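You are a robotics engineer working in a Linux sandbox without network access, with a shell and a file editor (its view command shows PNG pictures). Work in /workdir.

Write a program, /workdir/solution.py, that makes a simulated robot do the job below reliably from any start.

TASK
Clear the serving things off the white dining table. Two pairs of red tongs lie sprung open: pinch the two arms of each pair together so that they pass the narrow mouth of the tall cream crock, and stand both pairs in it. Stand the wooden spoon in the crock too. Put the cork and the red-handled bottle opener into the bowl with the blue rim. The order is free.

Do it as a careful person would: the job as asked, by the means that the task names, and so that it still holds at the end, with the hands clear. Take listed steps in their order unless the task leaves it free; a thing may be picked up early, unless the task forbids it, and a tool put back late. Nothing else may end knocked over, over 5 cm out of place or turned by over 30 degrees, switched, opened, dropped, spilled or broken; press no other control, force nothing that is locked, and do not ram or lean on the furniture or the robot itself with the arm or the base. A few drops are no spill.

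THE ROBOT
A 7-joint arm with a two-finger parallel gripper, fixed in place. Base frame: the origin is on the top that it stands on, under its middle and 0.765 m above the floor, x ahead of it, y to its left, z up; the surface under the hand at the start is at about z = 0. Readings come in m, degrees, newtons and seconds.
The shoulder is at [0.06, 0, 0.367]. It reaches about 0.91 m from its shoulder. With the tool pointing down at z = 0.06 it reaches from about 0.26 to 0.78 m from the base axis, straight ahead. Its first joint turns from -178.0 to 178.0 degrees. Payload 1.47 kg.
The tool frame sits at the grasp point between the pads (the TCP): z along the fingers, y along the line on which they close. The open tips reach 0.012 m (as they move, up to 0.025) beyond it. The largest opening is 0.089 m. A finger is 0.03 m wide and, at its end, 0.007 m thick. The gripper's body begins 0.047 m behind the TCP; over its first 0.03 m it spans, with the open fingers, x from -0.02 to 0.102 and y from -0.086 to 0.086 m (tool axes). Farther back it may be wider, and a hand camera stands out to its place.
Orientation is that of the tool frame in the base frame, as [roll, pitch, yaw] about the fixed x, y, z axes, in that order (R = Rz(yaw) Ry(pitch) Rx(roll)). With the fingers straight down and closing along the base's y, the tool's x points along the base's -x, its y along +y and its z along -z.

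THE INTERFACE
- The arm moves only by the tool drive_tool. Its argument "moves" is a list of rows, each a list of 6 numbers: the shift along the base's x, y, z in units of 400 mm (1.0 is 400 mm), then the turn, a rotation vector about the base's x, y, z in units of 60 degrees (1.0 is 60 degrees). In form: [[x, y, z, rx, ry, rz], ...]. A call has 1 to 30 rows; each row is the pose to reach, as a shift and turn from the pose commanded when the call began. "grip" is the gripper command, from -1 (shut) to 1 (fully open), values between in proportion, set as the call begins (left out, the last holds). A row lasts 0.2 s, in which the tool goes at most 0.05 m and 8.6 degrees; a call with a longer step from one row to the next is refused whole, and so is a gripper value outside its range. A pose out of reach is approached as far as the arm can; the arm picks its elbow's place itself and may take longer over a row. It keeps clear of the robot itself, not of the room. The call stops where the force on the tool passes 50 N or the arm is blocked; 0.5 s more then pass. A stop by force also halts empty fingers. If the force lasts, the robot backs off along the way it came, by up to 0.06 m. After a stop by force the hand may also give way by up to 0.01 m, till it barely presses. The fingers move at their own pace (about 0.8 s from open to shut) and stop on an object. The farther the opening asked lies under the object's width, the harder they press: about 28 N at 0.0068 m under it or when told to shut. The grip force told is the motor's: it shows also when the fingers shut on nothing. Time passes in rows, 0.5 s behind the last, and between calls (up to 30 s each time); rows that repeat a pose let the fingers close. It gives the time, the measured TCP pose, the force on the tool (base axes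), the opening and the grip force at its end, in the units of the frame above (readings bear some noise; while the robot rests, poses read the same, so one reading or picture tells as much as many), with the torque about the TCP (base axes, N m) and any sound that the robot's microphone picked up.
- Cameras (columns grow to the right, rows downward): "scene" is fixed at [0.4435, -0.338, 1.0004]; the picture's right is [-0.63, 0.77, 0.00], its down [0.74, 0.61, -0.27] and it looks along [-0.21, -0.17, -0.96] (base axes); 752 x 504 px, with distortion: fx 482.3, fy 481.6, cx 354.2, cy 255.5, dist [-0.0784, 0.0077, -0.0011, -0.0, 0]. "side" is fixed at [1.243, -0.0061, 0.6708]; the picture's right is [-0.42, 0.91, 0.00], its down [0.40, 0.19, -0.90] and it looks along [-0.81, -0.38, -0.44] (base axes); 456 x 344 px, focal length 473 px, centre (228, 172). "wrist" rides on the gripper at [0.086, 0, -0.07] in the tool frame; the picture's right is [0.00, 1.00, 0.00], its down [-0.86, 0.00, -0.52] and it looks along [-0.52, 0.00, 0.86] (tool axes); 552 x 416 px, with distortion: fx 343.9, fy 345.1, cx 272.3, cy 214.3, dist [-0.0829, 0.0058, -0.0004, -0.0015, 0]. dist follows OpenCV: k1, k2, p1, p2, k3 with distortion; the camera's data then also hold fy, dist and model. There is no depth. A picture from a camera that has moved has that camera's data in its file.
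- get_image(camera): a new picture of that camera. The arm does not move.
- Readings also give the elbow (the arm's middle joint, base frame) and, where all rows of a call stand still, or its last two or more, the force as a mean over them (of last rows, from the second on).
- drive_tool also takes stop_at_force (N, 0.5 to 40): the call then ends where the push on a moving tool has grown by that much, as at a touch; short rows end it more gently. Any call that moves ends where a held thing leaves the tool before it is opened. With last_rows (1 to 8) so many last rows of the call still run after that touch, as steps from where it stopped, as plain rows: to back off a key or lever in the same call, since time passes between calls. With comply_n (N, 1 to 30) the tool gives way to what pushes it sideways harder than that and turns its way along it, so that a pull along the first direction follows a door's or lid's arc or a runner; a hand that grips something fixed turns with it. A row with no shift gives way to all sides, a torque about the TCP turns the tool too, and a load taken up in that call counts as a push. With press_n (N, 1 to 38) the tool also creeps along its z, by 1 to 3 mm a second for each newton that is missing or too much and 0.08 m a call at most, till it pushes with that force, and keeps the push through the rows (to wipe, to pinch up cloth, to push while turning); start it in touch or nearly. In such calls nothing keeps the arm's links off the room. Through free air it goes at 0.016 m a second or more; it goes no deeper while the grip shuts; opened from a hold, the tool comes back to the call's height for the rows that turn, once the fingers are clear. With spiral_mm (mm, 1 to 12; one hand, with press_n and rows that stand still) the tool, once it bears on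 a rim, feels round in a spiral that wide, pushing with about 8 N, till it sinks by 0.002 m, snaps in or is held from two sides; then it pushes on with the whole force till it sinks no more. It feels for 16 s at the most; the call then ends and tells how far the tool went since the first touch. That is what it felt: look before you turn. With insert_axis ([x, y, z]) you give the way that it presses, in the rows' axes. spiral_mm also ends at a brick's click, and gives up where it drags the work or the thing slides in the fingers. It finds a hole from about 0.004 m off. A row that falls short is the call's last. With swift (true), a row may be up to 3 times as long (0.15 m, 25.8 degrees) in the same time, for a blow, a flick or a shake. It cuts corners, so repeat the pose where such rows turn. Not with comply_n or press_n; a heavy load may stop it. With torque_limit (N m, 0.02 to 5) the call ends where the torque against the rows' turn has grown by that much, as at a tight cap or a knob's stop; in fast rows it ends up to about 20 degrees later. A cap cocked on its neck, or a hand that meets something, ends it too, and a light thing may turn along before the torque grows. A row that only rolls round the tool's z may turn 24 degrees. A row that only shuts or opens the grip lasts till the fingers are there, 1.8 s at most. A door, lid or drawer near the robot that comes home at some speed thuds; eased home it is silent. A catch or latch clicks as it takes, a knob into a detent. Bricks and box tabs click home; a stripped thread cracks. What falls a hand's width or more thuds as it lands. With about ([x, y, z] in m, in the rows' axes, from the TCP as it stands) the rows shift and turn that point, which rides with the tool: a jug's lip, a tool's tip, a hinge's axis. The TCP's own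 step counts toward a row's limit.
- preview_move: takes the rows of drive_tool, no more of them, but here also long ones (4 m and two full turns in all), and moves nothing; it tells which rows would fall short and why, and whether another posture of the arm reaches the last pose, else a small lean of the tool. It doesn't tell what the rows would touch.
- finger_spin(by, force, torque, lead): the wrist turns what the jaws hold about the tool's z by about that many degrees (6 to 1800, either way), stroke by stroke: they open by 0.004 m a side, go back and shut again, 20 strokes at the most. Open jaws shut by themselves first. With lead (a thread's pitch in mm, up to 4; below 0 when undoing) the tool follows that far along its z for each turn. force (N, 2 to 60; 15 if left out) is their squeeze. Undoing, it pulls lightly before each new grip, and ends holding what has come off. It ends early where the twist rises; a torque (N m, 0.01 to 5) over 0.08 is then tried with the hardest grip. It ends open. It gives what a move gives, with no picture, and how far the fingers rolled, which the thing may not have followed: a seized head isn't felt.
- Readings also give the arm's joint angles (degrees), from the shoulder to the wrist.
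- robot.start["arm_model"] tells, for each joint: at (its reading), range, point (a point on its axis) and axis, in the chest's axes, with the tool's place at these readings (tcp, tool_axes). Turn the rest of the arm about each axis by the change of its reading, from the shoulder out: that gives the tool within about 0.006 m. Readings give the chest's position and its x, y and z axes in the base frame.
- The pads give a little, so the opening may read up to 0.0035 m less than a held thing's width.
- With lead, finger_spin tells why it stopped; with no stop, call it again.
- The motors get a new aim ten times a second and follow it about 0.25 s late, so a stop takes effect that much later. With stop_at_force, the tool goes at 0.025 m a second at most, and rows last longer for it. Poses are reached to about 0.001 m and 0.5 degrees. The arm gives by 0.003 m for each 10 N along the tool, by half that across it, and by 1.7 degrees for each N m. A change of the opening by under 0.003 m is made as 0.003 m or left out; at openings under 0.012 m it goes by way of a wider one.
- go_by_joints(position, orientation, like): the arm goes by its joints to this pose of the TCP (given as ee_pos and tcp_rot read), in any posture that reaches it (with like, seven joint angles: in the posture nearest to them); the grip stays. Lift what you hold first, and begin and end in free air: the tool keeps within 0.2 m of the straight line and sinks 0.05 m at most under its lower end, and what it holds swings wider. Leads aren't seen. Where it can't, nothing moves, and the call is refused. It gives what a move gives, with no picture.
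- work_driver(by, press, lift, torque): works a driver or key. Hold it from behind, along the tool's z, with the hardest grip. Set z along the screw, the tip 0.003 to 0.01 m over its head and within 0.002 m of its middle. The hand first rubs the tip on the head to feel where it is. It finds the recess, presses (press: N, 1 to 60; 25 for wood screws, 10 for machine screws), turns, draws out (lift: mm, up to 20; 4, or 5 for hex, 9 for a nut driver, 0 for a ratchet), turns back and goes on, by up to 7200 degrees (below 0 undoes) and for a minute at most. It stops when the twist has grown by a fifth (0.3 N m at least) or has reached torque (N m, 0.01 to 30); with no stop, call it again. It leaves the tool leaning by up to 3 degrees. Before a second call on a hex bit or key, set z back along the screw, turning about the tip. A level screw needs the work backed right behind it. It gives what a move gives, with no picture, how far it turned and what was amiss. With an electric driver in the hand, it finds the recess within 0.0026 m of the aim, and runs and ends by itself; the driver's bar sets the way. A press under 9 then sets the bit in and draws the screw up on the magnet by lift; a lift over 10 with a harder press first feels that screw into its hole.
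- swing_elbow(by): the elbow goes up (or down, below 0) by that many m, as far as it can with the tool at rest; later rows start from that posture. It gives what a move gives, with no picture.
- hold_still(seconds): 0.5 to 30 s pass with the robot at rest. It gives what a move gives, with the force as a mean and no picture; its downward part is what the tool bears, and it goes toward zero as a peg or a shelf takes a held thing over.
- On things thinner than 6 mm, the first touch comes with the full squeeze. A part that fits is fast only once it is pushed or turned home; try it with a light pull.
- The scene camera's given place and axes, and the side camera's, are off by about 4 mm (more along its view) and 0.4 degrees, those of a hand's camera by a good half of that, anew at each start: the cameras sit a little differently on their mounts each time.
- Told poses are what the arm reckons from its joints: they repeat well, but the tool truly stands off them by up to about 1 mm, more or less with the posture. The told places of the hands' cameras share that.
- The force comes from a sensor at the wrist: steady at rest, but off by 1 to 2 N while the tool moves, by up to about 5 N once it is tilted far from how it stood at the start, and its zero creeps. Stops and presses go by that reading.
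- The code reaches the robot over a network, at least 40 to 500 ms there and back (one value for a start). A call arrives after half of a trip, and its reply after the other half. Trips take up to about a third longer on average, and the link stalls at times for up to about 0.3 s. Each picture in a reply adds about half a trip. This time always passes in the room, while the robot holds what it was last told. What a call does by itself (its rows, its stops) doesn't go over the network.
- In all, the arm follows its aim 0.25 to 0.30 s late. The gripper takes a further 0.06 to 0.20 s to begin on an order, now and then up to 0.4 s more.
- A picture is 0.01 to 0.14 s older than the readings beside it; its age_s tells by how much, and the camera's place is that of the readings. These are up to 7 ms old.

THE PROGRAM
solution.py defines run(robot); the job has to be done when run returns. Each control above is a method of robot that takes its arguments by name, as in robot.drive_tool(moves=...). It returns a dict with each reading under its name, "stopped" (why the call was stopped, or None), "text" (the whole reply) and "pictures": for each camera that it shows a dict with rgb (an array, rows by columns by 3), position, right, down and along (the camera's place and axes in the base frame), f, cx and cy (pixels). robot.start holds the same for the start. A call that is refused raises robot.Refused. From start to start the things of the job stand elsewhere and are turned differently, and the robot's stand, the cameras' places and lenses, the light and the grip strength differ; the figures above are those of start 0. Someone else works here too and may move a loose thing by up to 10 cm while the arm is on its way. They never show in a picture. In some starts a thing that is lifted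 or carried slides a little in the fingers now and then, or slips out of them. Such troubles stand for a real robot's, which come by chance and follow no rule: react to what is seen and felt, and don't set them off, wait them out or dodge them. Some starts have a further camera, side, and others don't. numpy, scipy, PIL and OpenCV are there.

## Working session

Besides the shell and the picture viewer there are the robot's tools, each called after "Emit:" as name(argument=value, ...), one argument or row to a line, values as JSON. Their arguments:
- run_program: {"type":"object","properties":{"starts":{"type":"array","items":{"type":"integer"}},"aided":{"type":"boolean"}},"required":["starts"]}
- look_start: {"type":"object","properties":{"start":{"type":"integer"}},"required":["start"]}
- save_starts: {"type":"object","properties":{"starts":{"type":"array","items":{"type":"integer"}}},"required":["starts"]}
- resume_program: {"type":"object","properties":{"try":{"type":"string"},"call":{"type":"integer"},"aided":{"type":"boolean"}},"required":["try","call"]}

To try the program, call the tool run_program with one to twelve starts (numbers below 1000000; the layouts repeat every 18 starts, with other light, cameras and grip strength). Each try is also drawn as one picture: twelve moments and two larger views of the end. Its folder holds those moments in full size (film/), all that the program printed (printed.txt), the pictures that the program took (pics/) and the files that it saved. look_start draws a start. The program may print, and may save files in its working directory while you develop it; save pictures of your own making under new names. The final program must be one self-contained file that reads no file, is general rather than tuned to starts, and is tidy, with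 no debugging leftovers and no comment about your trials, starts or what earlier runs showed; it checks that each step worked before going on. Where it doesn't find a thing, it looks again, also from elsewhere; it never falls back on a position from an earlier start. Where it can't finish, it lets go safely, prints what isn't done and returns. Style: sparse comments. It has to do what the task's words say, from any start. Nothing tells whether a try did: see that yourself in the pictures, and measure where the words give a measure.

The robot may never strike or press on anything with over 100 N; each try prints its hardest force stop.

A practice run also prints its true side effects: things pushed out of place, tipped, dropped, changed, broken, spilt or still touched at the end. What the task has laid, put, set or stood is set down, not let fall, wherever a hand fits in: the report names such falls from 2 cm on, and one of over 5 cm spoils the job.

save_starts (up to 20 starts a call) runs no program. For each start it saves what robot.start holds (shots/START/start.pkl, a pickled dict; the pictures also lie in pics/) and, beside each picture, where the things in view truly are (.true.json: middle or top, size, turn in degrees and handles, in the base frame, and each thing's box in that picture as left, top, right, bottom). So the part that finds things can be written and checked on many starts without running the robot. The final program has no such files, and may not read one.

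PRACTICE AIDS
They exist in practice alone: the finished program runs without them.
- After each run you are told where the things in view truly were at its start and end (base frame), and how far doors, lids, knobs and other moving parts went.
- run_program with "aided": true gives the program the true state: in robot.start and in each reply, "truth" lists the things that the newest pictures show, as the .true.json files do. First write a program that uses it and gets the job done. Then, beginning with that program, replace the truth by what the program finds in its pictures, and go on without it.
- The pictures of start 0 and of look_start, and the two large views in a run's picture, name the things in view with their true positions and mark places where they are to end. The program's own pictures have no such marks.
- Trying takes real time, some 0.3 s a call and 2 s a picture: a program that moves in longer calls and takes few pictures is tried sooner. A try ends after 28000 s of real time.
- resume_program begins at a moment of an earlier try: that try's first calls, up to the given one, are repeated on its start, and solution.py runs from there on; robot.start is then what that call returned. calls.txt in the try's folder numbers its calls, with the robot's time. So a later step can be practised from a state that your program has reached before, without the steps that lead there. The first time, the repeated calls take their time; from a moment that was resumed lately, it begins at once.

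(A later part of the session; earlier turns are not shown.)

```bash
cd /workdir && cat src/40_job.py
```

```text
# ---------------------------------------------------------------- the job

ORDER = (OPENER, CORK, SPOON, TONGS)
PARKED = rad([0, -35, 0, 125, 0, 90, 0])
COLUMN = np.array([(0.06, 0, z) for z in (0.13, 0.19, 0.25)])
CLEAR_HEIGHT = 0.56
RIM_OPENING = 0.032
PATIENCE = 9
Held = collections.namedtuple("Held", "kind grip")


def possible(plan, *arguments):
    """The plan's result, or None if there is no way."""
    try:
        return plan(*arguments)
    except NoWay:
        return None


def gripping(opening):
    """The hand's spheres for work close to the table."""
    hand = hand_spheres(opening)
    hand[len(PALM):, 3] -= 0.0015
    return hand


class Job:
    def __init__(self, robot):
        self.robot = robot
        self.arm = Arm(robot.start)
        self.planner = Planner(self.arm)
        self.driver = Driver(robot, self.arm)
        eye = robot.start["pictures"]["wrist"]
        self.mount = inv(self.driver.tool) @ frame(eye["position"], eye["right"], eye["along"])
        self.scene_shift, self.aligned = np.zeros(3), False
        self.drawn = np.zeros(2)
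        self.world = self.scene = self.held = self.rest = self.bearing = self.behind_crock = None

    # ------------------------------------------------------------ moving

    def hand(self):
        hand = hand_spheres(self.driver.opening)
        return np.r_[hand, carried(*self.held)] if self.held else hand

    def holding(self):
        return self.held is not None and self.driver.opening > 0.55 * self.held.kind.held_width

    def checked(self, stopped):
        if self.held and not self.holding():
            raise Trouble("it slipped out of the fingers")
        if stopped:
            raise Trouble(f"the arm was stopped ({stopped})")

    def move(self, poses, speed=0.12, guard=None):
        self.checked(self.driver.through(poses, speed, guard))

    def feel(self, poses, speed, force):
        """Moves until something is touched; tells whether it was."""
        touched = self.driver.through(poses, speed, force) is not None
        self.checked(None)
        return touched

    def choose(self, room, ways, hand, accept=None):
        """The best way that the arm can follow, and the posture to begin it in."""
        which, paths, costs = self.planner.postures(room, ways, hand, self.driver.joints)
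        refused = set()
        for k in np.argsort(costs):
            if which[k] not in refused and len(refused) < 10:
                if accept is None or accept(ways.tracks[which[k]]):
                    return ways.tracks[which[k]], paths[k, 0]
                refused.add(which[k])
        raise NoWay("the arm cannot get there")

    def clear(self, room, poses, hand, leeway):
        return self.planner.straight(room, self.driver.joints, poses, hand)[0].min() > -leeway

    def go(self, q):
        room, hand, target = self.world.room(), self.hand(), self.arm.tool_at(q)

        def toll(tools):
            xy = carry(tools @ self.held.grip, self.held.kind.balance * X[None])[:, 0, :2]
            return 4 * ramp(-depth_in(self.world.table, xy), -0.12, 0).mean()

        for _ in range(4):
            gaps, end = self.planner.straight(room, self.driver.joints, [target], hand)
            if joint_distance(end, q) < 0.2 and gaps.min() > min(gaps[0], gaps[-1], 0.02) - 0.003:
                return self.move([target], 0.16)
            if self.follow(self.planner.route(room, self.driver.joints, q, hand, toll if self.held else None)):
                return
        raise Trouble("the arm does not keep to its way")

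    def follow(self, waypoints):
        """Joint moves in short legs; tells whether the elbow and wrist kept to them."""
        for a, b in zip(waypoints, waypoints[1:]):
            legs = np.linspace(a, b, int(np.abs((b - a) * JOINT_WEIGHT).max() / rad(30)) + 2)
            for start, end in zip(legs, legs[1:]):
                self.checked(self.driver.swing(start, end))
                if norm(self.hiders(end)[0] - self.hiders(self.driver.joints)[0], axis=1).max() > 0.035:
                    return False
        return True

    def withdraw(self):
        """Backs the hand out into free air."""
        room, tool = self.world.room(), self.driver.tool
        if room.hand_gap(tool, self.hand()) < 0.025:
            goals = [shifted(tool, 0.09 * unit(up * Z - back * tool[:3, 2])) for up, back in ((1, 0), (1, 1), (0, 1))]
            gaps = [self.planner.straight(room, self.driver.joints, [T], self.hand())[0] for T in goals]
            self.driver.through([goals[np.argmax([g.mean() + g.min() for g in gaps])]], 0.025, 10)

    # ------------------------------------------------------------ looking

    def hiders(self, q):
        centres, radii, _ = self.arm.spheres(self.arm.frames(q), hand_spheres(self.driver.opening))
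        return np.r_[COLUMN, centres], np.r_[[0.07] * len(COLUMN), radii]

    def scene_view(self):
        picture = dict(self.robot.get_image(camera="scene")["pictures"]["scene"])
        picture["position"] = picture["position"] + self.scene_shift
        self.scene = View(picture, *self.hiders(self.driver.joints), False)
        return self.scene

    def wrist_view(self):
        fingers = hand_spheres(self.driver.opening)[len(PALM):]
        picture = self.robot.get_image(camera="wrist")["pictures"]["wrist"]
        return View(picture, carry(self.driver.tool, fingers[:, :3]), fingers[:, 3], True)

    def table_points(self):
        xy = self.world.chart.xy[::10, ::10].reshape(-1, 2)
        xy = xy[self.world.on_table(xy)]
        return np.c_[xy, np.zeros(len(xy))]

    def park(self):
        """Folds the arm away where it hides least of the table."""
        now = self.driver.joints
        pixels = self.scene.pixels(self.table_points())
        postures = np.array([PARKED + (a, 0, 0, 0, 0, 0, now[6]) for a in rad(np.arange(-160, 161, 10))])
        postures = postures[self.world.room().arm_gap(self.arm, postures, self.hand()) > 0.02]
        self.go(min(postures, key=lambda q: sample(self.scene.balls(*self.hiders(q)).astype("f"), pixels).mean()
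                    + 0.03 * abs(q[0] - now[0])))

    def peer_at(self, point, distances):
        """A picture of this place from the hand's camera."""
        room, ways = self.world.room(), []
        for a, pitch, distance in itertools.product(rad(np.arange(0, 360, 30)), rad([88, 75, 60]), distances):
            along = np.cos(pitch) * heading(a) - np.sin(pitch) * Z
            if room.gap(point - np.linspace(0.1, distance, 12)[:, None] * along, 0.02 * np.ones(12), 0) > 0:
                eye = frame(point - distance * along, np.cross(along, Z), along)
                ways.append(([eye @ inv(self.mount)], 1 - np.sin(pitch) + distance))
        self.go(self.choose(room, gather(ways), self.hand() + (0, 0, 0, 0, 0.03))[1])
        self.driver.grip(OPEN)
        return self.wrist_view()

    def sweep(self, found):
        """Looks the table over with the hand's camera, first where the scene camera sees least."""
        points = self.table_points()
        worth = 1.2 - sample(self.world.open_table(self.scene).seen, self.scene.pixels(points))
        near = norm(points[:, None] - points, axis=-1) < 0.16
        for _ in range(7):
            best = np.argmax(near @ worth)
            worth[near[best]] = 0
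            try:
                if found(self.peer_at(points[best], (0.42, 0.52))):
                    return True
            except NoWay:
                continue
        return False

    def take_stock(self):
        self.park()
        for rim in self.world.survey(self.scene_view()):
            known = self.world.vessels.get(rim)
            if known is not None and self.world.spot_vessel(self.peer_at(np.r_[known, rim.height], (0.3, 0.4)), rim):
                continue
            self.world.vessels.pop(rim, None)
            self.sweep(lambda view: self.world.spot_vessel(view, rim))
        if not self.aligned:
            self.align_cameras()
            self.take_stock()

    def align_cameras(self):
        """Shifts the scene camera so that it agrees with the hand's camera about the vessels."""
        shifts, self.aligned = [], True
        for rim, before in list(self.world.vessels.items()):
            if self.world.spot_vessel(self.peer_at(np.r_[before, rim.height], (0.26, 0.32, 0.4)), rim):
                shifts.append(self.world.vessels[rim] - before)
        shifts = [shift for shift in shifts if norm(shift) < 0.025]
        if shifts:
            self.scene_shift[:2] = np.mean(shifts, 0)

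    def find_vessel(self, view, rim):
        """Finds the vessel anew; tells how far it is from where it was."""
        before = self.world.vessels[rim]
        if not (self.world.spot_vessel(view, rim) or self.world.spot_vessel(self.scene_view(), rim)):
            raise Trouble(f"the {rim.name} is not where it was")
        return norm(self.world.vessels[rim] - before)

    def find_grip(self, view, wide):
        """Finds how the held thing sits in the fingers now."""
        (kind, grip), tool = self.held, self.driver.tool
        at, quality = in_hand(view, kind, tool @ grip, spot(tool, 0.01 * Z), wide)
        if quality > 0.45:
            self.held = Held(kind, inv(tool) @ at)
        elif not wide:
            self.find_grip(view, True)
        else:
            raise Trouble("it has turned too far in the fingers")

    # ------------------------------------------------------------ taking

    def plan_grip(self, thing, final):
        kind, world = thing.kind, self.world
        room, ways = world.room(thing), grips(thing, final)
        if final and kind in FOR_BOWL:
            task, prices = self.bowl_task(kind), {}
            able, _ = self.planner.shortlist(room, ways, gripping(kind.span), len(ways.prices))
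            ways = Ways(ways.tracks[able], ways.prices[able])
            for k, track in enumerate(ways.tracks):
                grip = grip_of(thing, track[-1])
                key = (*np.round(9 * grip[:3, 0]), round(100 * inv(grip)[0, 3]))
                if key not in prices:
                    best, price = self.planner.shortlist(*task(grip), 1)
                    prices[key] = min(price[best], default=np.inf)
                ways.prices[k] += prices[key]

        def accept(track):
            grip = grip_of(thing, track[-1])
            if room.hand_gap(track, gripping(grip_opening(kind, grip))).min() < 0:
                return False
            return not final or possible(self.plan_bowl if kind in FOR_BOWL else self.plan_crock, kind, grip)

        return self.choose(room, ways, gripping(kind.span), accept)

    def refind(self, view, thing):
        world = self.world
        seen, quality = settle(world.open_table(view, thing), thing, 0.008)
        if thing.kind is CORK or quality < thing.kind.sure:
            seen = world.spot_thing(view, thing.kind, Chart(thing.middle[:2], 0.3, 0.002), thing)
        if seen is None:
            world.mistakes.append((thing.kind, thing.middle[:2]))
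            raise Trouble("it is not where it was seen")
        world.note(seen, thing)
        return seen

    def take(self, thing, final, track, q):
        for _ in range(6):
            if track is None:
                track, q = self.plan_grip(thing, final)
            if q is not None:
                opening = grip_opening(thing.kind, grip_of(thing, track[-1]))
                self.go(q)
                self.driver.grip(opening)
            above = self.wrist_view()
            before, thing = thing, self.refind(above, thing)
            track, q = followed(track, before, thing), None
            if track is None or not self.clear(self.world.room(thing), track, gripping(opening), 0.002):
                track = None
                continue
            self.move(track[:-1], 0.05)
            self.move(track[-1:], 0.025, 6)
            if between_pads(above, self.world.open_table(self.wrist_view(), thing), thing, spot(track[-1], 0.01 * Z)):
                return self.lift(thing, track[0])
            self.move(track[:1], 0.06)
        raise Trouble("it does not stay where it was seen")

    def lift(self, thing, above):
        kind = thing.kind
        self.driver.grip(0)
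        if not 0.6 < self.driver.opening / kind.held_width < 1.3:
            self.driver.grip(kind.span)
            raise Trouble("the fingers did not close on it")
        self.held = Held(kind, grip_of(thing, self.driver.tool))
        self.rest = shifted(self.driver.tool @ self.held.grip, -thing.middle * (1, 1, 0))
        self.world.taken_up(thing)
        self.move([above], 0.06)
        if kind not in FOR_BOWL:
            self.find_grip(self.wrist_view(), True)

    # ------------------------------------------------------------ setting down

    def release(self, opening):
        self.driver.grip(opening)
        self.held = None

    def set_down(self, tool, beyond):
        """Lowers the held thing to this pose of the tool or a little beyond; tells how far short it came to rest."""
        if not self.feel([raised(tool, 0.012)], 0.025, 3.5):
            self.feel([raised(tool, -beyond)], 0.008, 2.5)
        return self.driver.tool[2, 3] - tool[2, 3]

    def bowl_task(self, kind):
        """A function that gives the room, the ways into the bowl and the hand for a grip."""
        world = self.world
        if BOWL_LIP not in world.vessels:
            raise NoWay("the bowl was not found")
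        room, hand = world.room(emptied=BOWL_LIP), gripping(kind.held_width + BOWL_RELEASE)
        taken = np.vstack([np.zeros((0, 3)), *world.laid.values(), *world.bumps])
        return lambda grip: (room, into_bowl(kind, grip, world.bowl, taken), hand)

    def plan_bowl(self, kind, grip):
        return self.choose(*self.bowl_task(kind)(grip))

    def lay_in_bowl(self):
        kind, world = self.held.kind, self.world
        for leeway in (0.012, 0.012, 0.012, 0.018, 0.028):
            track, q = self.plan_bowl(*self.held)
            self.go(q)
            planned = world.bowl
            moved = self.find_vessel(self.wrist_view(), BOWL_LIP)
            track = shifted(track, np.r_[world.bowl - planned, 0])
            hand = gripping(kind.held_width + BOWL_RELEASE)
            if moved > 0.02 or not self.clear(world.room(emptied=BOWL_LIP), track, hand, 0.004):
                continue
            self.move(track[:1], 0.06)
            if self.set_down(track[-1], 0.003) > leeway:
                cloud = carry(self.driver.tool @ self.held.grip, kind.cloud)
                world.bumps.append(cloud[cloud[:, 2] < cloud[:, 2].min() + 0.005].mean(0) - (*world.bowl, 0))
            elif self.over_bowl():
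                break
            self.move(track[:1], 0.06)
        else:
            raise Trouble("it could not be lowered into the bowl")
        self.release(self.driver.opening + BOWL_RELEASE)
        self.move(track[:1], 0.05)
        if not world.spot_in_bowl(self.wrist_view(), kind):
            raise Trouble("it does not show in the bowl")

    def over_bowl(self):
        """Whether the bowl is still under the hand, as far as the hand's camera can tell from here."""
        view = self.wrist_view()
        xy, score, visible = find_rim(view, BOWL_LIP, self.world.bowl, 0.02)
        if score < 0.3 and (view.place[2] < BOWL_RIM + 0.04 or visible < 0.2):
            return view.mean("blue", view.silhouette([BOWL + (*self.world.bowl, 0)], np.eye(4))) > 0.02
        return score > 0.3 and norm(xy - self.world.bowl) < 0.012

    def slot(self, kind):
        return SPOON_SLOT if kind is SPOON else TONGS_SLOTS[self.world.stood.count(TONGS)]

    def plan_crock(self, kind, grip):
        world = self.world
        if CROCK_LIP not in world.vessels:
            raise NoWay("the crock was not found")
        room = world.room(emptied=CROCK_LIP)
        outward = np.arctan2(*(world.crock - self.arm.shoulder[:2])[::-1])
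        bearings = [(outward + rad(a), abs(a + 15) / 40) for a in range(-60, 61, 15)]
        if world.stood:
            bearings = [(self.bearing + rad(a), abs(a) / 5) for a in (0, -12, 12, -25, 25)]
        return self.choose(room, into_crock(kind, grip, world.crock, bearings, self.slot(kind)), hand_spheres(0.036),
                           lambda track: room.hand_gap(track[:3], carried(kind, grip)).min() > 0)

    def stand_in_crock(self):
        kind, world = self.held.kind, self.world
        for dodge in DODGES:
            track, q = self.plan_crock(*self.held)
            bearing = np.arctan2(*(track[3] - track[2])[1::-1, 3])
            self.go(q)
            view = self.wrist_view()
            self.find_grip(view, True)
            if self.find_vessel(view, CROCK_LIP) < 0.025 and self.insert(bearing, dodge):
                break
        else:
            raise Trouble("it could not be lowered into the crock")
        self.release(self.driver.opening + 0.018)
        self.move([self.driver.tool @ pose(-0.1 * Z)], 0.05)

    def tip(self):
        return spot(self.driver.tool @ self.held.grip, self.held.kind.tip * X)

    def insert(self, bearing, dodge):
        """Lowers the held thing to the crock's floor; where that fails, it is drawn out again."""
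        kind, world = self.held.kind, self.world
        slot = self.slot(kind)
        entry = standing(kind, world.crock, bearing, np.add(slot.foot, dodge), np.add(slot.neck, dodge))
        leant = standing(kind, world.crock, bearing, slot.lean_foot, slot.lean_neck)

        def tool(at, length):
            return drawn_out(at, length) @ inv(self.held.grip)

        behind = -0.07 * heading(bearing)
        self.move([shifted(tool(entry, HOVER), behind)], 0.1)
        if not self.feel([tool(entry, HOVER)], 0.025, 4):
            self.find_grip(self.wrist_view(), False)
            self.bearing = self.bearing if world.stood else bearing
            world.stood.append(kind)
            self.feel([tool(entry, HOVER), tool(entry, 0.03)], 0.025, 4.5)
            if self.tip()[2] < CROCK_FLOOR + 0.05:
                self.feel([tool(leant, 0.03)], 0.02, 5)
                self.feel([tool(self.driver.tool @ self.held.grip, CROCK_FLOOR - 0.018 - self.tip()[2])], 0.012, 3)
                there = find_rim(self.wrist_view(), CROCK_LIP, world.crock, 0.012)[1] > 0.15
                if there and self.tip()[2] < CROCK_FLOOR + 0.028:
                    return True
            self.move([tool(entry, max(self.tip()[2], 0.04)), tool(entry, HOVER)], 0.05)
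            world.stood.pop()
        self.move([shifted(tool(entry, HOVER), behind)], 0.06)
        return False

    def lay_on_table(self):
        """Lays the held thing on a free place, turned so that it can be taken well."""
        kind, grip = self.held
        world, room = self.world, self.world.room()
        opening = grip_opening(kind, grip)
        points = self.table_points()
        points = points[world.on_table(points[:, :2], 0.07) & (np.abs(norm(points, axis=1) - 0.55) < 0.2)][::2]
        ways = []
        for point, turn in itertools.product(points, rad(np.arange(-180, 180, 20))):
            at = pose(point, turn * Z) @ self.rest
            spheres = carry(at, kind.spheres[:, :3])
            spare = min(room.tree.query(spheres)[0].min(), room.distance(spheres).min(), 0.09)
            if spare > 0.045 and world.on_table(spheres[:, :2], 0.035).all():
                wrist = point if kind in FOR_BOWL else spot(at, -0.08 * X)
                price = 6 * max(abs(norm(wrist[:2]) - 0.48) - 0.08, 0) - 12 * spare
                price += 0.15 * abs(turn) + norm(point - self.driver.tool[:3, 3])
                ways += [(track_to(raised(at, drop) @ inv(grip), 0.08 * Z), price + 30 * drop) for drop in (0.002, 0.012)]
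        ways = gather(ways)

        def retakable(track):
            return possible(self.plan_grip, Thing(kind, track[-1] @ grip), True)

        try:
            track, q = self.choose(room, ways, gripping(opening), retakable)
        except NoWay:
            track, q = self.choose(room, ways, gripping(opening))
        self.go(q)
        self.set_down(track[-1], 0.015)
        self.release(opening)
        self.move(track[:1], 0.05)

    # ------------------------------------------------------------ making room

    def slides(self, crock, shift):
        """Whether the crock's way over the table is free."""
        room, foot = self.world.room(CROCK_LIP), CROCK[CROCK[:, 2] < 0.07]
        way = np.concatenate([foot + (*xy, 0) for xy in np.linspace(crock, crock + shift, 6)[1:]])
        return (min(room.tree.query(way)[0].min(), room.distance(way).min()) > 0.008
                and self.world.on_table(crock + shift, 0.08))

    def plan_draw(self, crock, shift):
        tracks, prices = on_rim(crock, unit(np.r_[shift, 0]))
        tracks = np.concatenate([tracks, shifted(tracks, np.r_[shift, 0])[:, ::-1]], 1)
        return self.choose(self.world.room(CROCK_LIP), Ways(tracks, prices), hand_spheres(RIM_OPENING))

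    def way_aside(self, thing):
        """Where to draw the empty crock, so that the hand gets at a thing behind it."""
        world, options = self.world, []
        if world.stood or CROCK_LIP not in world.vessels:
            raise NoWay("the hand cannot get at it")
        crock, ways = world.crock, grips(thing, False)
        for a, length in itertools.product(rad(np.arange(0, 360, 15)), (0.04, 0.06, 0.08, 0.1)):
            shift = length * heading(a)[:2]
            if self.slides(crock, shift):
                with world.crock_at(crock + shift):
                    best, prices = self.planner.shortlist(world.room(thing), ways, gripping(thing.kind.span), 12)
                options += [(prices[best].mean() - 0.1 * len(best) + 5 * length, *shift)] if len(best) else []
        for _, *shift in sorted(options)[:12]:
            shift = np.array(shift)
            with world.crock_at(crock + shift):
                helps = possible(self.plan_grip, thing, False)
            if helps and possible(self.plan_draw, crock, shift) and possible(self.plan_draw, crock + shift, -shift):
                return shift
        raise NoWay("the hand cannot get at it")

    def draw_crock(self, shift):
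        world, driver = self.world, self.driver
        planned = world.crock
        track, q = self.plan_draw(planned, shift)
        self.go(q)
        driver.grip(RIM_OPENING)
        if self.find_vessel(self.wrist_view(), CROCK_LIP) > 0.015:
            raise Trouble("the crock is not where it was")
        track = shifted(track, np.r_[world.crock - planned, 0])
        self.move(track[:1], 0.05)
        self.move(track[1:3], 0.025, 4)
        driver.grip(0)
        pinched = 0.005 < driver.opening < 0.016
        if pinched:
            self.feel([raised(T, 0.003) for T in track[2:4]], 0.025, 20)
            self.move([raised(driver.tool, -0.003)], 0.02)
            gone = (driver.tool - track[2])[:2, 3]
            world.vessels[CROCK_LIP], self.drawn = world.crock + gone, self.drawn + gone
        driver.grip(RIM_OPENING)
        self.move([raised(driver.tool, 0.06)], 0.05)
        if not pinched:
            raise Trouble("the fingers did not close on the crock's wall")

    def put_crock_back(self):
        ways = [share * spot(pose(turn=rad(a) * Z), np.r_[-self.drawn, 0])[:2]
                for share, a in itertools.product((1, 0.8, 0.6), (0, 12, -12))]
        for shift in ways:
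            if self.slides(self.world.crock, shift) and possible(self.plan_draw, self.world.crock, shift):
                return self.draw_crock(shift)
        raise NoWay("there is no way to put it back")

    # ------------------------------------------------------------ the whole

    def look_for(self, kind):
        """Looks for a thing that the scene camera does not show on the table."""
        world = self.world

        def spotted(view):
            thing = world.spot_thing(view, kind, world.chart)
            if thing:
                world.note(thing)
            return thing is not None

        if kind in FOR_BOWL and BOWL_LIP in world.vessels:
            if world.spot_in_bowl(self.peer_at(np.r_[world.bowl, 0.03], (0.3, 0.4)), kind):
                return
        world.mistakes = [mistake for mistake in world.mistakes if mistake[0] is not kind]
        if not self.sweep(spotted):
            raise NoWay("it was not found")

    def plan_any(self, things):
        """One of the things, whether it can go straight to its place, and how to take it."""
        kind = things[0].kind
        finals = (False,) if kind is self.behind_crock and kind not in FOR_BOWL else (True, False)
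        for final, thing in itertools.product(finals, things):
            plan = possible(self.plan_grip, thing, final)
            if plan:
                return thing, final, *plan
        return None

    def clear_away(self, kind, turn):
        world = self.world
        if not world.lying(kind):
            self.look_for(kind)
        things = world.lying(kind)[::(-1) ** turn]
        if not things:
            return
        plan = self.plan_any(things) if world.unplaced(kind) else None
        if plan is None:
            thing = self.refind(self.peer_at(things[0].middle, (0.3, 0.4, 0.5)), things[0])
            plan = self.plan_any([thing])
            if plan is None:
                self.draw_crock(self.way_aside(thing))
                self.behind_crock = kind
                return
        self.take(*plan)
        self.behind_crock = None
        if not plan[1]:
            self.lay_on_table()
        elif kind in FOR_BOWL:
            self.lay_in_bowl()
        else:
            self.stand_in_crock()

    def recover(self):
        """Ends with an empty hand in free air."""
        if not self.holding():
            self.held = None
        self.withdraw()
        if self.held:
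            try:
                self.lay_on_table()
            except Trouble:
                if self.holding():
                    self.driver.through([raised(self.driver.tool, -0.6)], 0.025, 3)
                self.release(self.driver.opening + 0.02)
                self.withdraw()

    def undone(self):
        world = self.world
        kinds = [kind for kind in ORDER if not world or world.unplaced(kind) or world.lying(kind)]
        return kinds + [CROCK_LIP] * bool(norm(self.drawn) > 0.025)

    def next_due(self, setbacks):
        due = [item for item in self.undone() if setbacks[item] < PATIENCE]
        item = min(due, key=lambda item: setbacks[item] // 4, default=None)
        return CROCK_LIP if CROCK_LIP in due and item is not self.behind_crock else item

    def run(self):
        self.move([raised(self.driver.tool, CLEAR_HEIGHT - self.driver.tool[2, 3])])
        self.world = World(self.scene_view())
        setbacks = collections.Counter()
        for _ in range(40):
            item = None
            try:
                self.take_stock()
                item = self.next_due(setbacks)
                if item is None:
                    return
                if item is CROCK_LIP:
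                    self.put_crock_back()
                else:
                    self.clear_away(item, setbacks[item])
            except (Trouble, self.robot.Refused) as trouble:
                print(f"{item.name if item else 'looking round'}: {trouble}")
                setbacks[item] += 2 if isinstance(trouble, NoWay) else 1
                self.recover()


def run(robot):
    job = Job(robot)
    try:
        job.run()
    except (Trouble, robot.Refused) as trouble:
        print(f"Stopped: {trouble}")
    left = ["putting the crock back" if item is CROCK_LIP else item.name for item in job.undone()]
    print("Not done: " + ", ".join(left) if left else "All done.")
```

```bash
cd /workdir && cat src/10_base.py src/20_motion.py
```

```text
"""Clears the table: tongs and spoon into the crock, cork and bottle opener into the bowl."""
import collections
import contextlib
import copy
import functools
import itertools

import cv2
import numpy as np
from scipy.sparse.csgraph import dijkstra
from scipy.spatial import cKDTree
from scipy.spatial.transform import Rotation

X, Y, Z = np.eye(3)
rad = np.radians
inv = np.linalg.inv
norm = np.linalg.norm


class Trouble(Exception):
    """A step did not work."""


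class NoWay(Trouble):
    """The arm has no clear way to do a step."""


# ---------------------------------------------------------------- geometry

def unit(v):
    return v / norm(v, axis=-1, keepdims=True)


def heading(angle):
    return np.array([np.cos(angle), np.sin(angle), 0.0])


def pose(place=(0, 0, 0), turn=(0, 0, 0)):
    T = np.eye(4)
    T[:3, :3] = Rotation.from_rotvec(turn).as_matrix()
    T[:3, 3] = place
    return T


def frame(place, x, z):
    """The pose whose x axis is x and whose z axis is as near to z as can be."""
    x = unit(np.asarray(x, float))
    y = unit(np.cross(z, x))
    T = np.eye(4)
    T[:3] = np.c_[x, y, np.cross(x, y), place]
    return T


def carry(T, points):
    return points @ T[..., :3, :3].swapaxes(-1, -2) + T[..., None, :3, 3]


def spot(T, point):
    return T[:3, :3] @ point + T[:3, 3]


def raised(T, height):
    return pose(height * Z) @ T


def turn_between(A, B):
    return Rotation.from_matrix(B[..., :3, :3] @ A[..., :3, :3].swapaxes(-1, -2)).as_rotvec()


def blend(A, B, t):
    T = pose(turn=t * turn_between(A, B)) @ A
    T[:3, 3] = (1 - t) * A[:3, 3] + t * B[:3, 3]
    return T


def circle(radius, z=0.0, n=24):
    a = np.arange(n) * 2 * np.pi / n
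    return np.c_[radius * np.cos(a), radius * np.sin(a), np.full(n, z)]


def revolve(profile, step=0.004):
    """Surface points of a round thing with this (radius, height) profile."""
    rings = [p for a, b in zip(profile, profile[1:])
             for p in np.linspace(a, b, int(norm(np.subtract(a, b)) / step) + 2)]
    return np.concatenate([circle(r, z, int(2 * np.pi * r / step) + 1) for r, z in rings])


# ---------------------------------------------------------------- the arm

# Covering spheres in mm: link, x, y, z (from the shoulder, all joints at zero), radius.
LINKS = np.array([
    (0, 0, 0, -67, 55), (0, 0, 0, 0, 60), (1, 0, 65, 0, 58), (1, 0, 65, 53, 56), (1, 0, 45, 103, 56),
    (1, 0, 10, 153, 52), (1, 0, 0, 193, 50), (2, 10, 0, 223, 52), (2, 30, 15, 263, 55), (2, 52, 20, 293, 57),
    (3, 52, -50, 293, 55), (3, 15, -50, 323, 54), (3, -15, -45, 363, 54), (3, -25, -15, 403, 50),
    (3, -25, 0, 443, 46), (4, -25, 0, 478, 46), (4, -25, -35, 518, 40), (4, -25, -55, 558, 38),
    (4, -25, -60, 598, 38), (4, -25, -55, 636, 44), (5, -25, 14, 636, 52), (5, -60, 10, 636, 50),
    (5, -101, 0, 631, 48), (5, -101, 0, 673, 43), (5, -101, 0, 713, 43)])
# In the tool frame: the gripper's body, its plug box and the camera on its stalk.
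PALM = np.array([s for y in (-1, 1) for s in (
    (0, 14 * y, -130, 39), (0, 16 * y, -100, 38), (0, 22 * y, -70, 27),
    (-42, 10 * y, -88, 22), (-42, 10 * y, -112, 22))]
    + [(90, 0, -77, 22), (68, 0, -98, 12), (50, 0, -112, 12)]) / 1000
OPEN = 0.089
FINGER_HALF = 0.015


def finger_reach(opening):
    """How far the tips stand beyond the TCP; they swing on 55 mm links."""
    return np.sqrt(0.055 ** 2 - (opening / 2 - 0.009) ** 2) - 0.030


def hand_spheres(opening):
    """Rows of x, y, z, radius and the room to keep, in the tool frame."""
    tip, half = finger_reach(opening), opening / 2
    rows = [(*s, 0.006) for s in PALM]
    for side in (-1, 1):
        rows += [(x, side * (half + out), tip - back, r, 0.0) for x in (-0.011, 0, 0.011)
                 for out, back, r in ((.0035, .004, .004), (.004, .014, .0045), (.005, .026, .006), (.009, .04, .009))]
        rows += [(0, side * (half + 0.021), tip - 0.061, 0.019, 0.003),
                 (0, side * (half / 2 + 0.03), tip / 2 - 0.07, 0.019, 0.003)]
    return np.array(rows)


class Arm:
    def __init__(self, start):
        model = start["arm_model"]
        chest = np.eye(4)
        chest[:3] = np.c_[np.transpose(start["chest axes"]), start["chest position"]]
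        self.low, self.high = rad(model["range"]).T
        self.tool = chest @ frame(model["tcp"], model["tool_axes"][0], model["tool_axes"][2])
        self._set_joints(carry(chest, np.array(model["point"])), unit(np.array(model["axis"]) @ chest[:3, :3].T))
        zero = self.frames(-rad(model["at"]))
        self.tool = zero[7]
        self._set_joints(*self._joints(zero))
        self.shoulder = self.point[1]

    def _set_joints(self, point, axis):
        self.point, self.axis = point, axis
        self.cross = np.array([np.cross(np.eye(3), a) for a in axis])

    def _joints(self, F):
        R = F[..., :7, :3, :3]
        return (R @ self.point[..., None])[..., 0] + F[..., :7, :3, 3], (R @ self.axis[..., None])[..., 0]

    def frames(self, q):
        """The motions of the seven links, then the tool's pose."""
        a = q[..., None, None]
        R = np.eye(3) + np.sin(a) * self.cross + (1 - np.cos(a)) * (self.cross @ self.cross)
        F = np.zeros(q.shape[:-1] + (8, 4, 4))
        F[..., :7, :3, :3] = R
        F[..., :7, :3, 3] = self.point - (R @ self.point[..., None])[..., 0]
        F[..., 3, 3] = 1
        F[..., 7, :, :] = self.tool
        for j in range(1, 8):
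            F[..., j, :, :] = F[..., j - 1, :, :] @ F[..., j, :, :]
        return F

    def tool_at(self, q):
        return self.frames(q)[..., 7, :, :]

    def solve(self, T, q, rounds):
        """Least-motion inverse kinematics for a batch; also tells which postures arrived."""
        for _ in range(rounds):
            F = self.frames(q)
            miss = np.c_[T[..., :3, 3] - F[:, 7, :3, 3], 0.3 * turn_between(F[:, 7], T)]
            point, axis = self._joints(F)
            J = np.concatenate([np.cross(axis, F[:, 7:, :3, 3] - point), 0.3 * axis], -1)
            step = (J @ np.linalg.solve(J.swapaxes(1, 2) @ J + 1e-4 * np.eye(6), miss[..., None]))[..., 0]
            q = np.clip(q + step / np.maximum(1, np.abs(step).max(1, keepdims=True) / 0.5), self.low, self.high)
        return q, norm(miss, axis=1) < 0.001

    def stretch(self, T):
        """The share of the arm's length that these tool poses need at least."""
        wrist = T[..., :3, 3] - 0.247 * T[..., :3, 2] - self.shoulder
        axial = (wrist * T[..., :3, 2]).sum(-1)
        return np.hypot(axial, norm(np.cross(wrist, T[..., :3, 2]), axis=-1) - 0.076) / 0.649

    def seeds(self, T, rng):
        away = T[:, :3, 3] - 0.2 * T[:, :3, 2] - self.shoulder
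        swing = rng.uniform(-1, 1, (len(T), 1))
        q = rad(rng.uniform([-10, 10, -10, 40, -100, -70, -140], [10, 50, 10, 120, 100, 130, 140], (len(T), 7))
                + swing * [-50, 0, 95, 0, -60, 0, 0] + np.abs(swing) * [0, 50, 0, 0, 0, 0, 0])
        q[:, 0] += np.arctan2(away[:, 1], away[:, 0])
        return q

    def spheres(self, F, hand):
        """Centres, radii and the room to keep, for the links and the given spheres of the tool."""
        links = F[..., LINKS[:, 0], :3, :]
        centres = (links[..., :3] @ (LINKS[:, 1:4] / 1000 + self.shoulder)[..., None])[..., 0] + links[..., 3]
        return (np.concatenate([centres, carry(F[..., 7, :, :], hand[:, :3])], -2),
                np.r_[LINKS[:, 4] / 1000, hand[:, 3]], np.r_[np.full(len(LINKS), 0.012), hand[:, 4]])

    @staticmethod
    def own_room(centres, radii):
        """The gap between what the wrist carries and the arm up to its forearm."""
        near, far = centres[..., :18, :], centres[..., len(LINKS) + 6:, :]
        squared = ((near ** 2).sum(-1)[..., None] + (far ** 2).sum(-1)[..., None, :]
                   - 2 * near @ far.swapaxes(-1, -2))
        return (np.sqrt(np.abs(squared)) - radii[:18, None] - radii[len(LINKS) + 6:]).min((-1, -2))


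# ---------------------------------------------------------------- obstacles

STAND = np.array([(-0.17, -0.15, -0.1), (0.15, 0.23, 0.11)])
BOUQUET_TOP, BOUQUET_RADIUS, VASE_RADIUS = 0.435, 0.145, 0.047
FAR = 0.05


class Room:
    """Free space: above the table, beside the robot's stand, the bouquet and a cloud of small things."""

    def __init__(self, bouquet, cloud=()):
        self.bouquet = bouquet
        self.tree = cKDTree(np.concatenate([[(9, 9, 9)], *cloud]))

    def distance(self, P):
        z = P[..., 2]
        stand = norm(np.maximum(np.maximum(STAND[0] - P, P - STAND[1]), 0), axis=-1)
        column = np.hypot(np.hypot(P[..., 0] - 0.06, P[..., 1]), np.maximum(z - 0.3, 0)) - 0.065
        r = norm(P[..., :2] - self.bouquet, axis=-1)
        side, top = r - BOUQUET_RADIUS + 0.02, z - BOUQUET_TOP + 0.02
        crown = np.where((side > 0) & (top > 0), np.hypot(side, top), np.maximum(side, top)) - 0.02
        crown = np.maximum(crown, 0.64 * (r - 0.05) - 0.77 * (z - 0.235))
        vase = np.maximum(r - VASE_RADIUS, z - 0.3)
        return np.minimum.reduce([stand, column, crown, vase])

    def gap(self, P, radii, keep):
        """The least spare room of sets of spheres, up to FAR."""
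        need = radii + keep
        gaps = np.minimum(self.distance(P), P[..., 2]) - need
        for group, reach in ((need > 0.03, 0.08), (need <= 0.03, 0.03)):
            low = group & (P[..., 2] < 0.31 + reach + FAR)
            near = self.tree.query(P[low], distance_upper_bound=reach + FAR)[0]
            gaps[low] = np.minimum(gaps[low], near - np.broadcast_to(need, gaps.shape)[low])
        return np.minimum(gaps.min(-1), FAR)

    def hand_gap(self, T, hand):
        return self.gap(carry(T, hand[:, :3]), hand[:, 3], hand[:, 4])

    def arm_gap(self, arm, q, hand):
        centres, radii, keep = arm.spheres(arm.frames(q), hand)
        return np.minimum(self.gap(centres[..., 5:, :], radii[5:], keep[5:]), arm.own_room(centres, radii))


# ---------------------------------------------------------------- planning

# Each track is a row of tool poses that begins in free air.
Ways = collections.namedtuple("Ways", "tracks prices")
JOINT_WEIGHT = np.array([1.2, 1.2, 0.8, 0.8, 0.5, 0.5, 0.35])


def gather(pairs):
    tracks, prices = zip(*pairs) if pairs else (np.zeros((0, 1, 4, 4)), ())
    return Ways(np.array(tracks), np.array(prices, float))


def joint_distance(a, b):
    return norm((a - b) * JOINT_WEIGHT, axis=-1)


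class Planner:
    def __init__(self, arm):
        self.arm = arm
        self.rng = np.random.default_rng(1)

    def shortlist(self, room, ways, hand, count):
        """The cheapest ways that are in reach and clear for the hand, and their prices."""
        stretch = self.arm.stretch(ways.tracks).max(1)
        prices = ways.prices + 400 * np.maximum(stretch - 0.93, 0) ** 2
        order = np.argsort(prices, kind="stable")
        order = order[(stretch[order] < 0.988) & np.isfinite(prices[order])]
        able = np.zeros(0, int)
        while len(order) and len(able) < count:
            batch, order = order[:100], order[100:]
            batch = batch[room.hand_gap(ways.tracks[batch, -1], hand) > 0]
            able = np.r_[able, batch[room.hand_gap(ways.tracks[batch], hand).min(1) > 0]]
        prices[able] += 25 * np.maximum(0.012 - room.hand_gap(ways.tracks[able], hand[:len(PALM)]).min(1), 0)
        return able[np.argsort(prices[able], kind="stable")[:count]], prices

    def postures(self, room, ways, hand, now):
        """Clear postures for the best ways: each one's way, the joints along it, and a cost."""
        arm, tracks = self.arm, ways.tracks
        able, prices = self.shortlist(room, ways, hand, 60)
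        which = np.repeat(able, max(16, 240 // max(len(able), 1)))
        if len(which):
            seeds = arm.seeds(tracks[which, 0], self.rng)
            seeds[np.unique(which, return_index=True)[1]] = now
            q, ok = arm.solve(tracks[which, 0], seeds, 22)
            which, path = which[ok], [q[ok]]
        if not len(which):
            return which, np.zeros((0, tracks.shape[1], 7)), np.zeros(0)
        good = np.ones(len(which), bool)
        for k in range(1, tracks.shape[1]):
            q, ok = arm.solve(tracks[which, k], path[-1], 6)
            good &= ok & (np.abs(q - path[-1]).max(1) < rad(30))
            path.append(q)
        path = np.stack(path, 1)
        slack = np.minimum(path - arm.low, arm.high - path).min((1, 2))
        good &= (slack > rad(12)) & (path[..., 3].min(1) > rad(35)) & (np.abs(path[..., 2]).max(1) < rad(110))
        which, path, slack = which[good], path[good], slack[good]
        if not len(which):
            return which, path, np.zeros(0)
        gap = room.arm_gap(arm, path, hand).min(1)
        links = room.arm_gap(arm, path, hand[:7]).min(1)
        cost = (prices[which] + 60 * np.maximum(0.025 - links, 0) + 3 * np.maximum(rad(30) - slack, 0)
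                + 0.15 * np.abs(path[:, 0, [2, 4]]).sum(1)
                + 0.15 * joint_distance(path[:, 0], now))
        return which[gap > 0], path[gap > 0], cost[gap > 0]

    def straight(self, room, q, poses, hand):
        """The gaps on the way from the posture q straight through these poses, and the posture at the end."""
        path = [q]
        for B in poses:
            A = self.arm.tool_at(path[-1])
            steps = int(max(norm(B[:3, 3] - A[:3, 3]) / 0.02, norm(turn_between(A, B)) / 0.08)) + 1
            for t in np.linspace(0, 1, steps + 1)[1:]:
                q, ok = self.arm.solve(blend(A, B, t)[None], path[-1][None], 4)
                slack = np.minimum(q - self.arm.low, self.arm.high - q).min()
                if not ok[0] or slack < rad(4) or np.abs(q - path[-1]).max() > rad(20):
                    return np.array([0, -np.inf]), q[0]
                path.append(q[0])
        return room.arm_gap(self.arm, np.array(path), hand), path[-1]

    def route(self, room, a, b, hand, toll=None):
        """Joint waypoints from a to b, by a lazily checked roadmap; toll prices the tool's poses."""
        arm, rng = self.arm, self.rng
        spare = np.minimum(room.arm_gap(arm, np.array([a, b]), hand) - 0.002, 0.02)

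        def price(p, q):
            way = np.linspace(p, q, int(joint_distance(p, q) / 0.045) + 3)
            need = np.minimum(0.02, np.minimum(spare[0] + 0.05 * joint_distance(way, a),
                                               spare[1] + 0.05 * joint_distance(way, b)))
            if (room.arm_gap(arm, way, hand) < need).any():
                return np.inf
            return 0.15 + joint_distance(p, q) * (1 + (toll(arm.tool_at(way)) if toll else 0))

        direct = price(a, b)
        if direct < 0.2 + 1.15 * joint_distance(a, b):
            return [a, b]
        A, B = arm.tool_at(a), arm.tool_at(b)
        for count, spread in ((120, 0.25), (260, 0.6)):
            t = np.clip(rng.uniform(-0.2, 1.2, count), 0, 1)
            seeds = a + t[:, None] * (b - a)
            poses = np.array([pose(rng.normal(0, 0.15 * spread, 3) + rng.uniform(0, 0.2 + spread / 3) * Z)
                              @ blend(A, B, s) for s in t])
            nodes = np.r_[arm.solve(poses, seeds, 12)[0],
                          seeds + rng.normal(0, spread, (count, 7)) - rng.uniform(0, 0.6, (count, 1)) * np.eye(7)[1]]
            nodes = nodes[(np.minimum(nodes - arm.low, arm.high - nodes).min(1) > rad(10)) & (nodes[:, 3] > rad(22))]
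            nodes = np.r_[[a, b], nodes[room.arm_gap(arm, nodes, hand) > 0.025]]
            cost = 0.15 + joint_distance(nodes[:, None], nodes)
            if toll:
                own = np.array([toll(T[None]) for T in arm.tool_at(nodes)])
                cost += (cost - 0.15) * (own[:, None] + own) / 2
            known = np.zeros(cost.shape, bool)
            cost[0, 1], known[0, 1] = direct, True
            for _ in range(900):
                total, before = dijkstra(cost, indices=0, return_predecessors=True)
                if not np.isfinite(total[1]):
                    break
                way = [1]
                while way[0]:
                    way.insert(0, before[way[0]])
                open_edges = [(i, j) for i, j in zip(way, way[1:]) if not known[i, j]]
                if not open_edges:
                    return list(nodes[way])
                for i, j in open_edges:
                    cost[i, j] = cost[j, i] = price(nodes[i], nodes[j])
                    known[i, j] = known[j, i] = True
            if np.isfinite(direct):
                return [a, b]
        raise NoWay("no clear way for the arm")


# ---------------------------------------------------------------- driving

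class Driver:
    def __init__(self, robot, arm):
        self.robot, self.arm = robot, arm
        self.reading = robot.start

    @property
    def tool(self):
        turn = Rotation.from_euler("xyz", self.reading["tcp_rot"], degrees=True)
        return pose(self.reading["ee_pos"], turn.as_rotvec())

    @property
    def joints(self):
        return rad(self.reading["joint angles"])

    @property
    def opening(self):
        return self.reading["grip_width"]

    @property
    def force(self):
        return np.array(self.reading["force"])

    def rest(self, seconds=0.5):
        self.reading = self.robot.hold_still(seconds=seconds)

    def grip(self, opening):
        order = float(np.clip(2 * opening / OPEN - 1, -1, 1))
        self.reading = self.robot.drive_tool(moves=[[0] * 6] * 3, grip=order)

    def through(self, poses, speed=0.12, guard=None):
        """Straight moves through these poses; tells why the robot stopped early, or None."""
        rows, last = [], self.tool
        for T in poses:
            steps = max(norm(T[:3, 3] - last[:3, 3]) / (0.2 * speed),
                        norm(turn_between(last, T)) / min(rad(7), 0.9 * speed))
            rows += [blend(last, T, t) for t in np.linspace(0, 1, int(steps) + 2)[1:]]
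            last = T
        rows.append(last)
        options = {"stop_at_force": guard} if guard else {}
        for part in np.array_split(rows, -(-len(rows) // 30)):
            here = self.tool
            moves = np.c_[(part[:, :3, 3] - here[:3, 3]) / 0.4, turn_between(here, part) / rad(60)]
            self.reading = self.robot.drive_tool(moves=moves.tolist(), **options)
            if self.reading["stopped"]:
                return self.reading["stopped"]
        return None

    def swing(self, a, b, splits=2):
        """A joint move, in halves if the robot refuses it; tells why the robot stopped early, or None."""
        T = self.arm.tool_at(b)
        angles = Rotation.from_matrix(T[:3, :3]).as_euler("xyz", degrees=True)
        try:
            self.reading = self.robot.go_by_joints(position=T[:3, 3].tolist(), orientation=angles.tolist(),
                                                   like=np.degrees(b).tolist())
        except self.robot.Refused:
            if not splits:
                return self.through([T])
            return self.swing(a, (a + b) / 2, splits - 1) or self.swing((a + b) / 2, b, splits - 1)
        return self.reading["stopped"]
```

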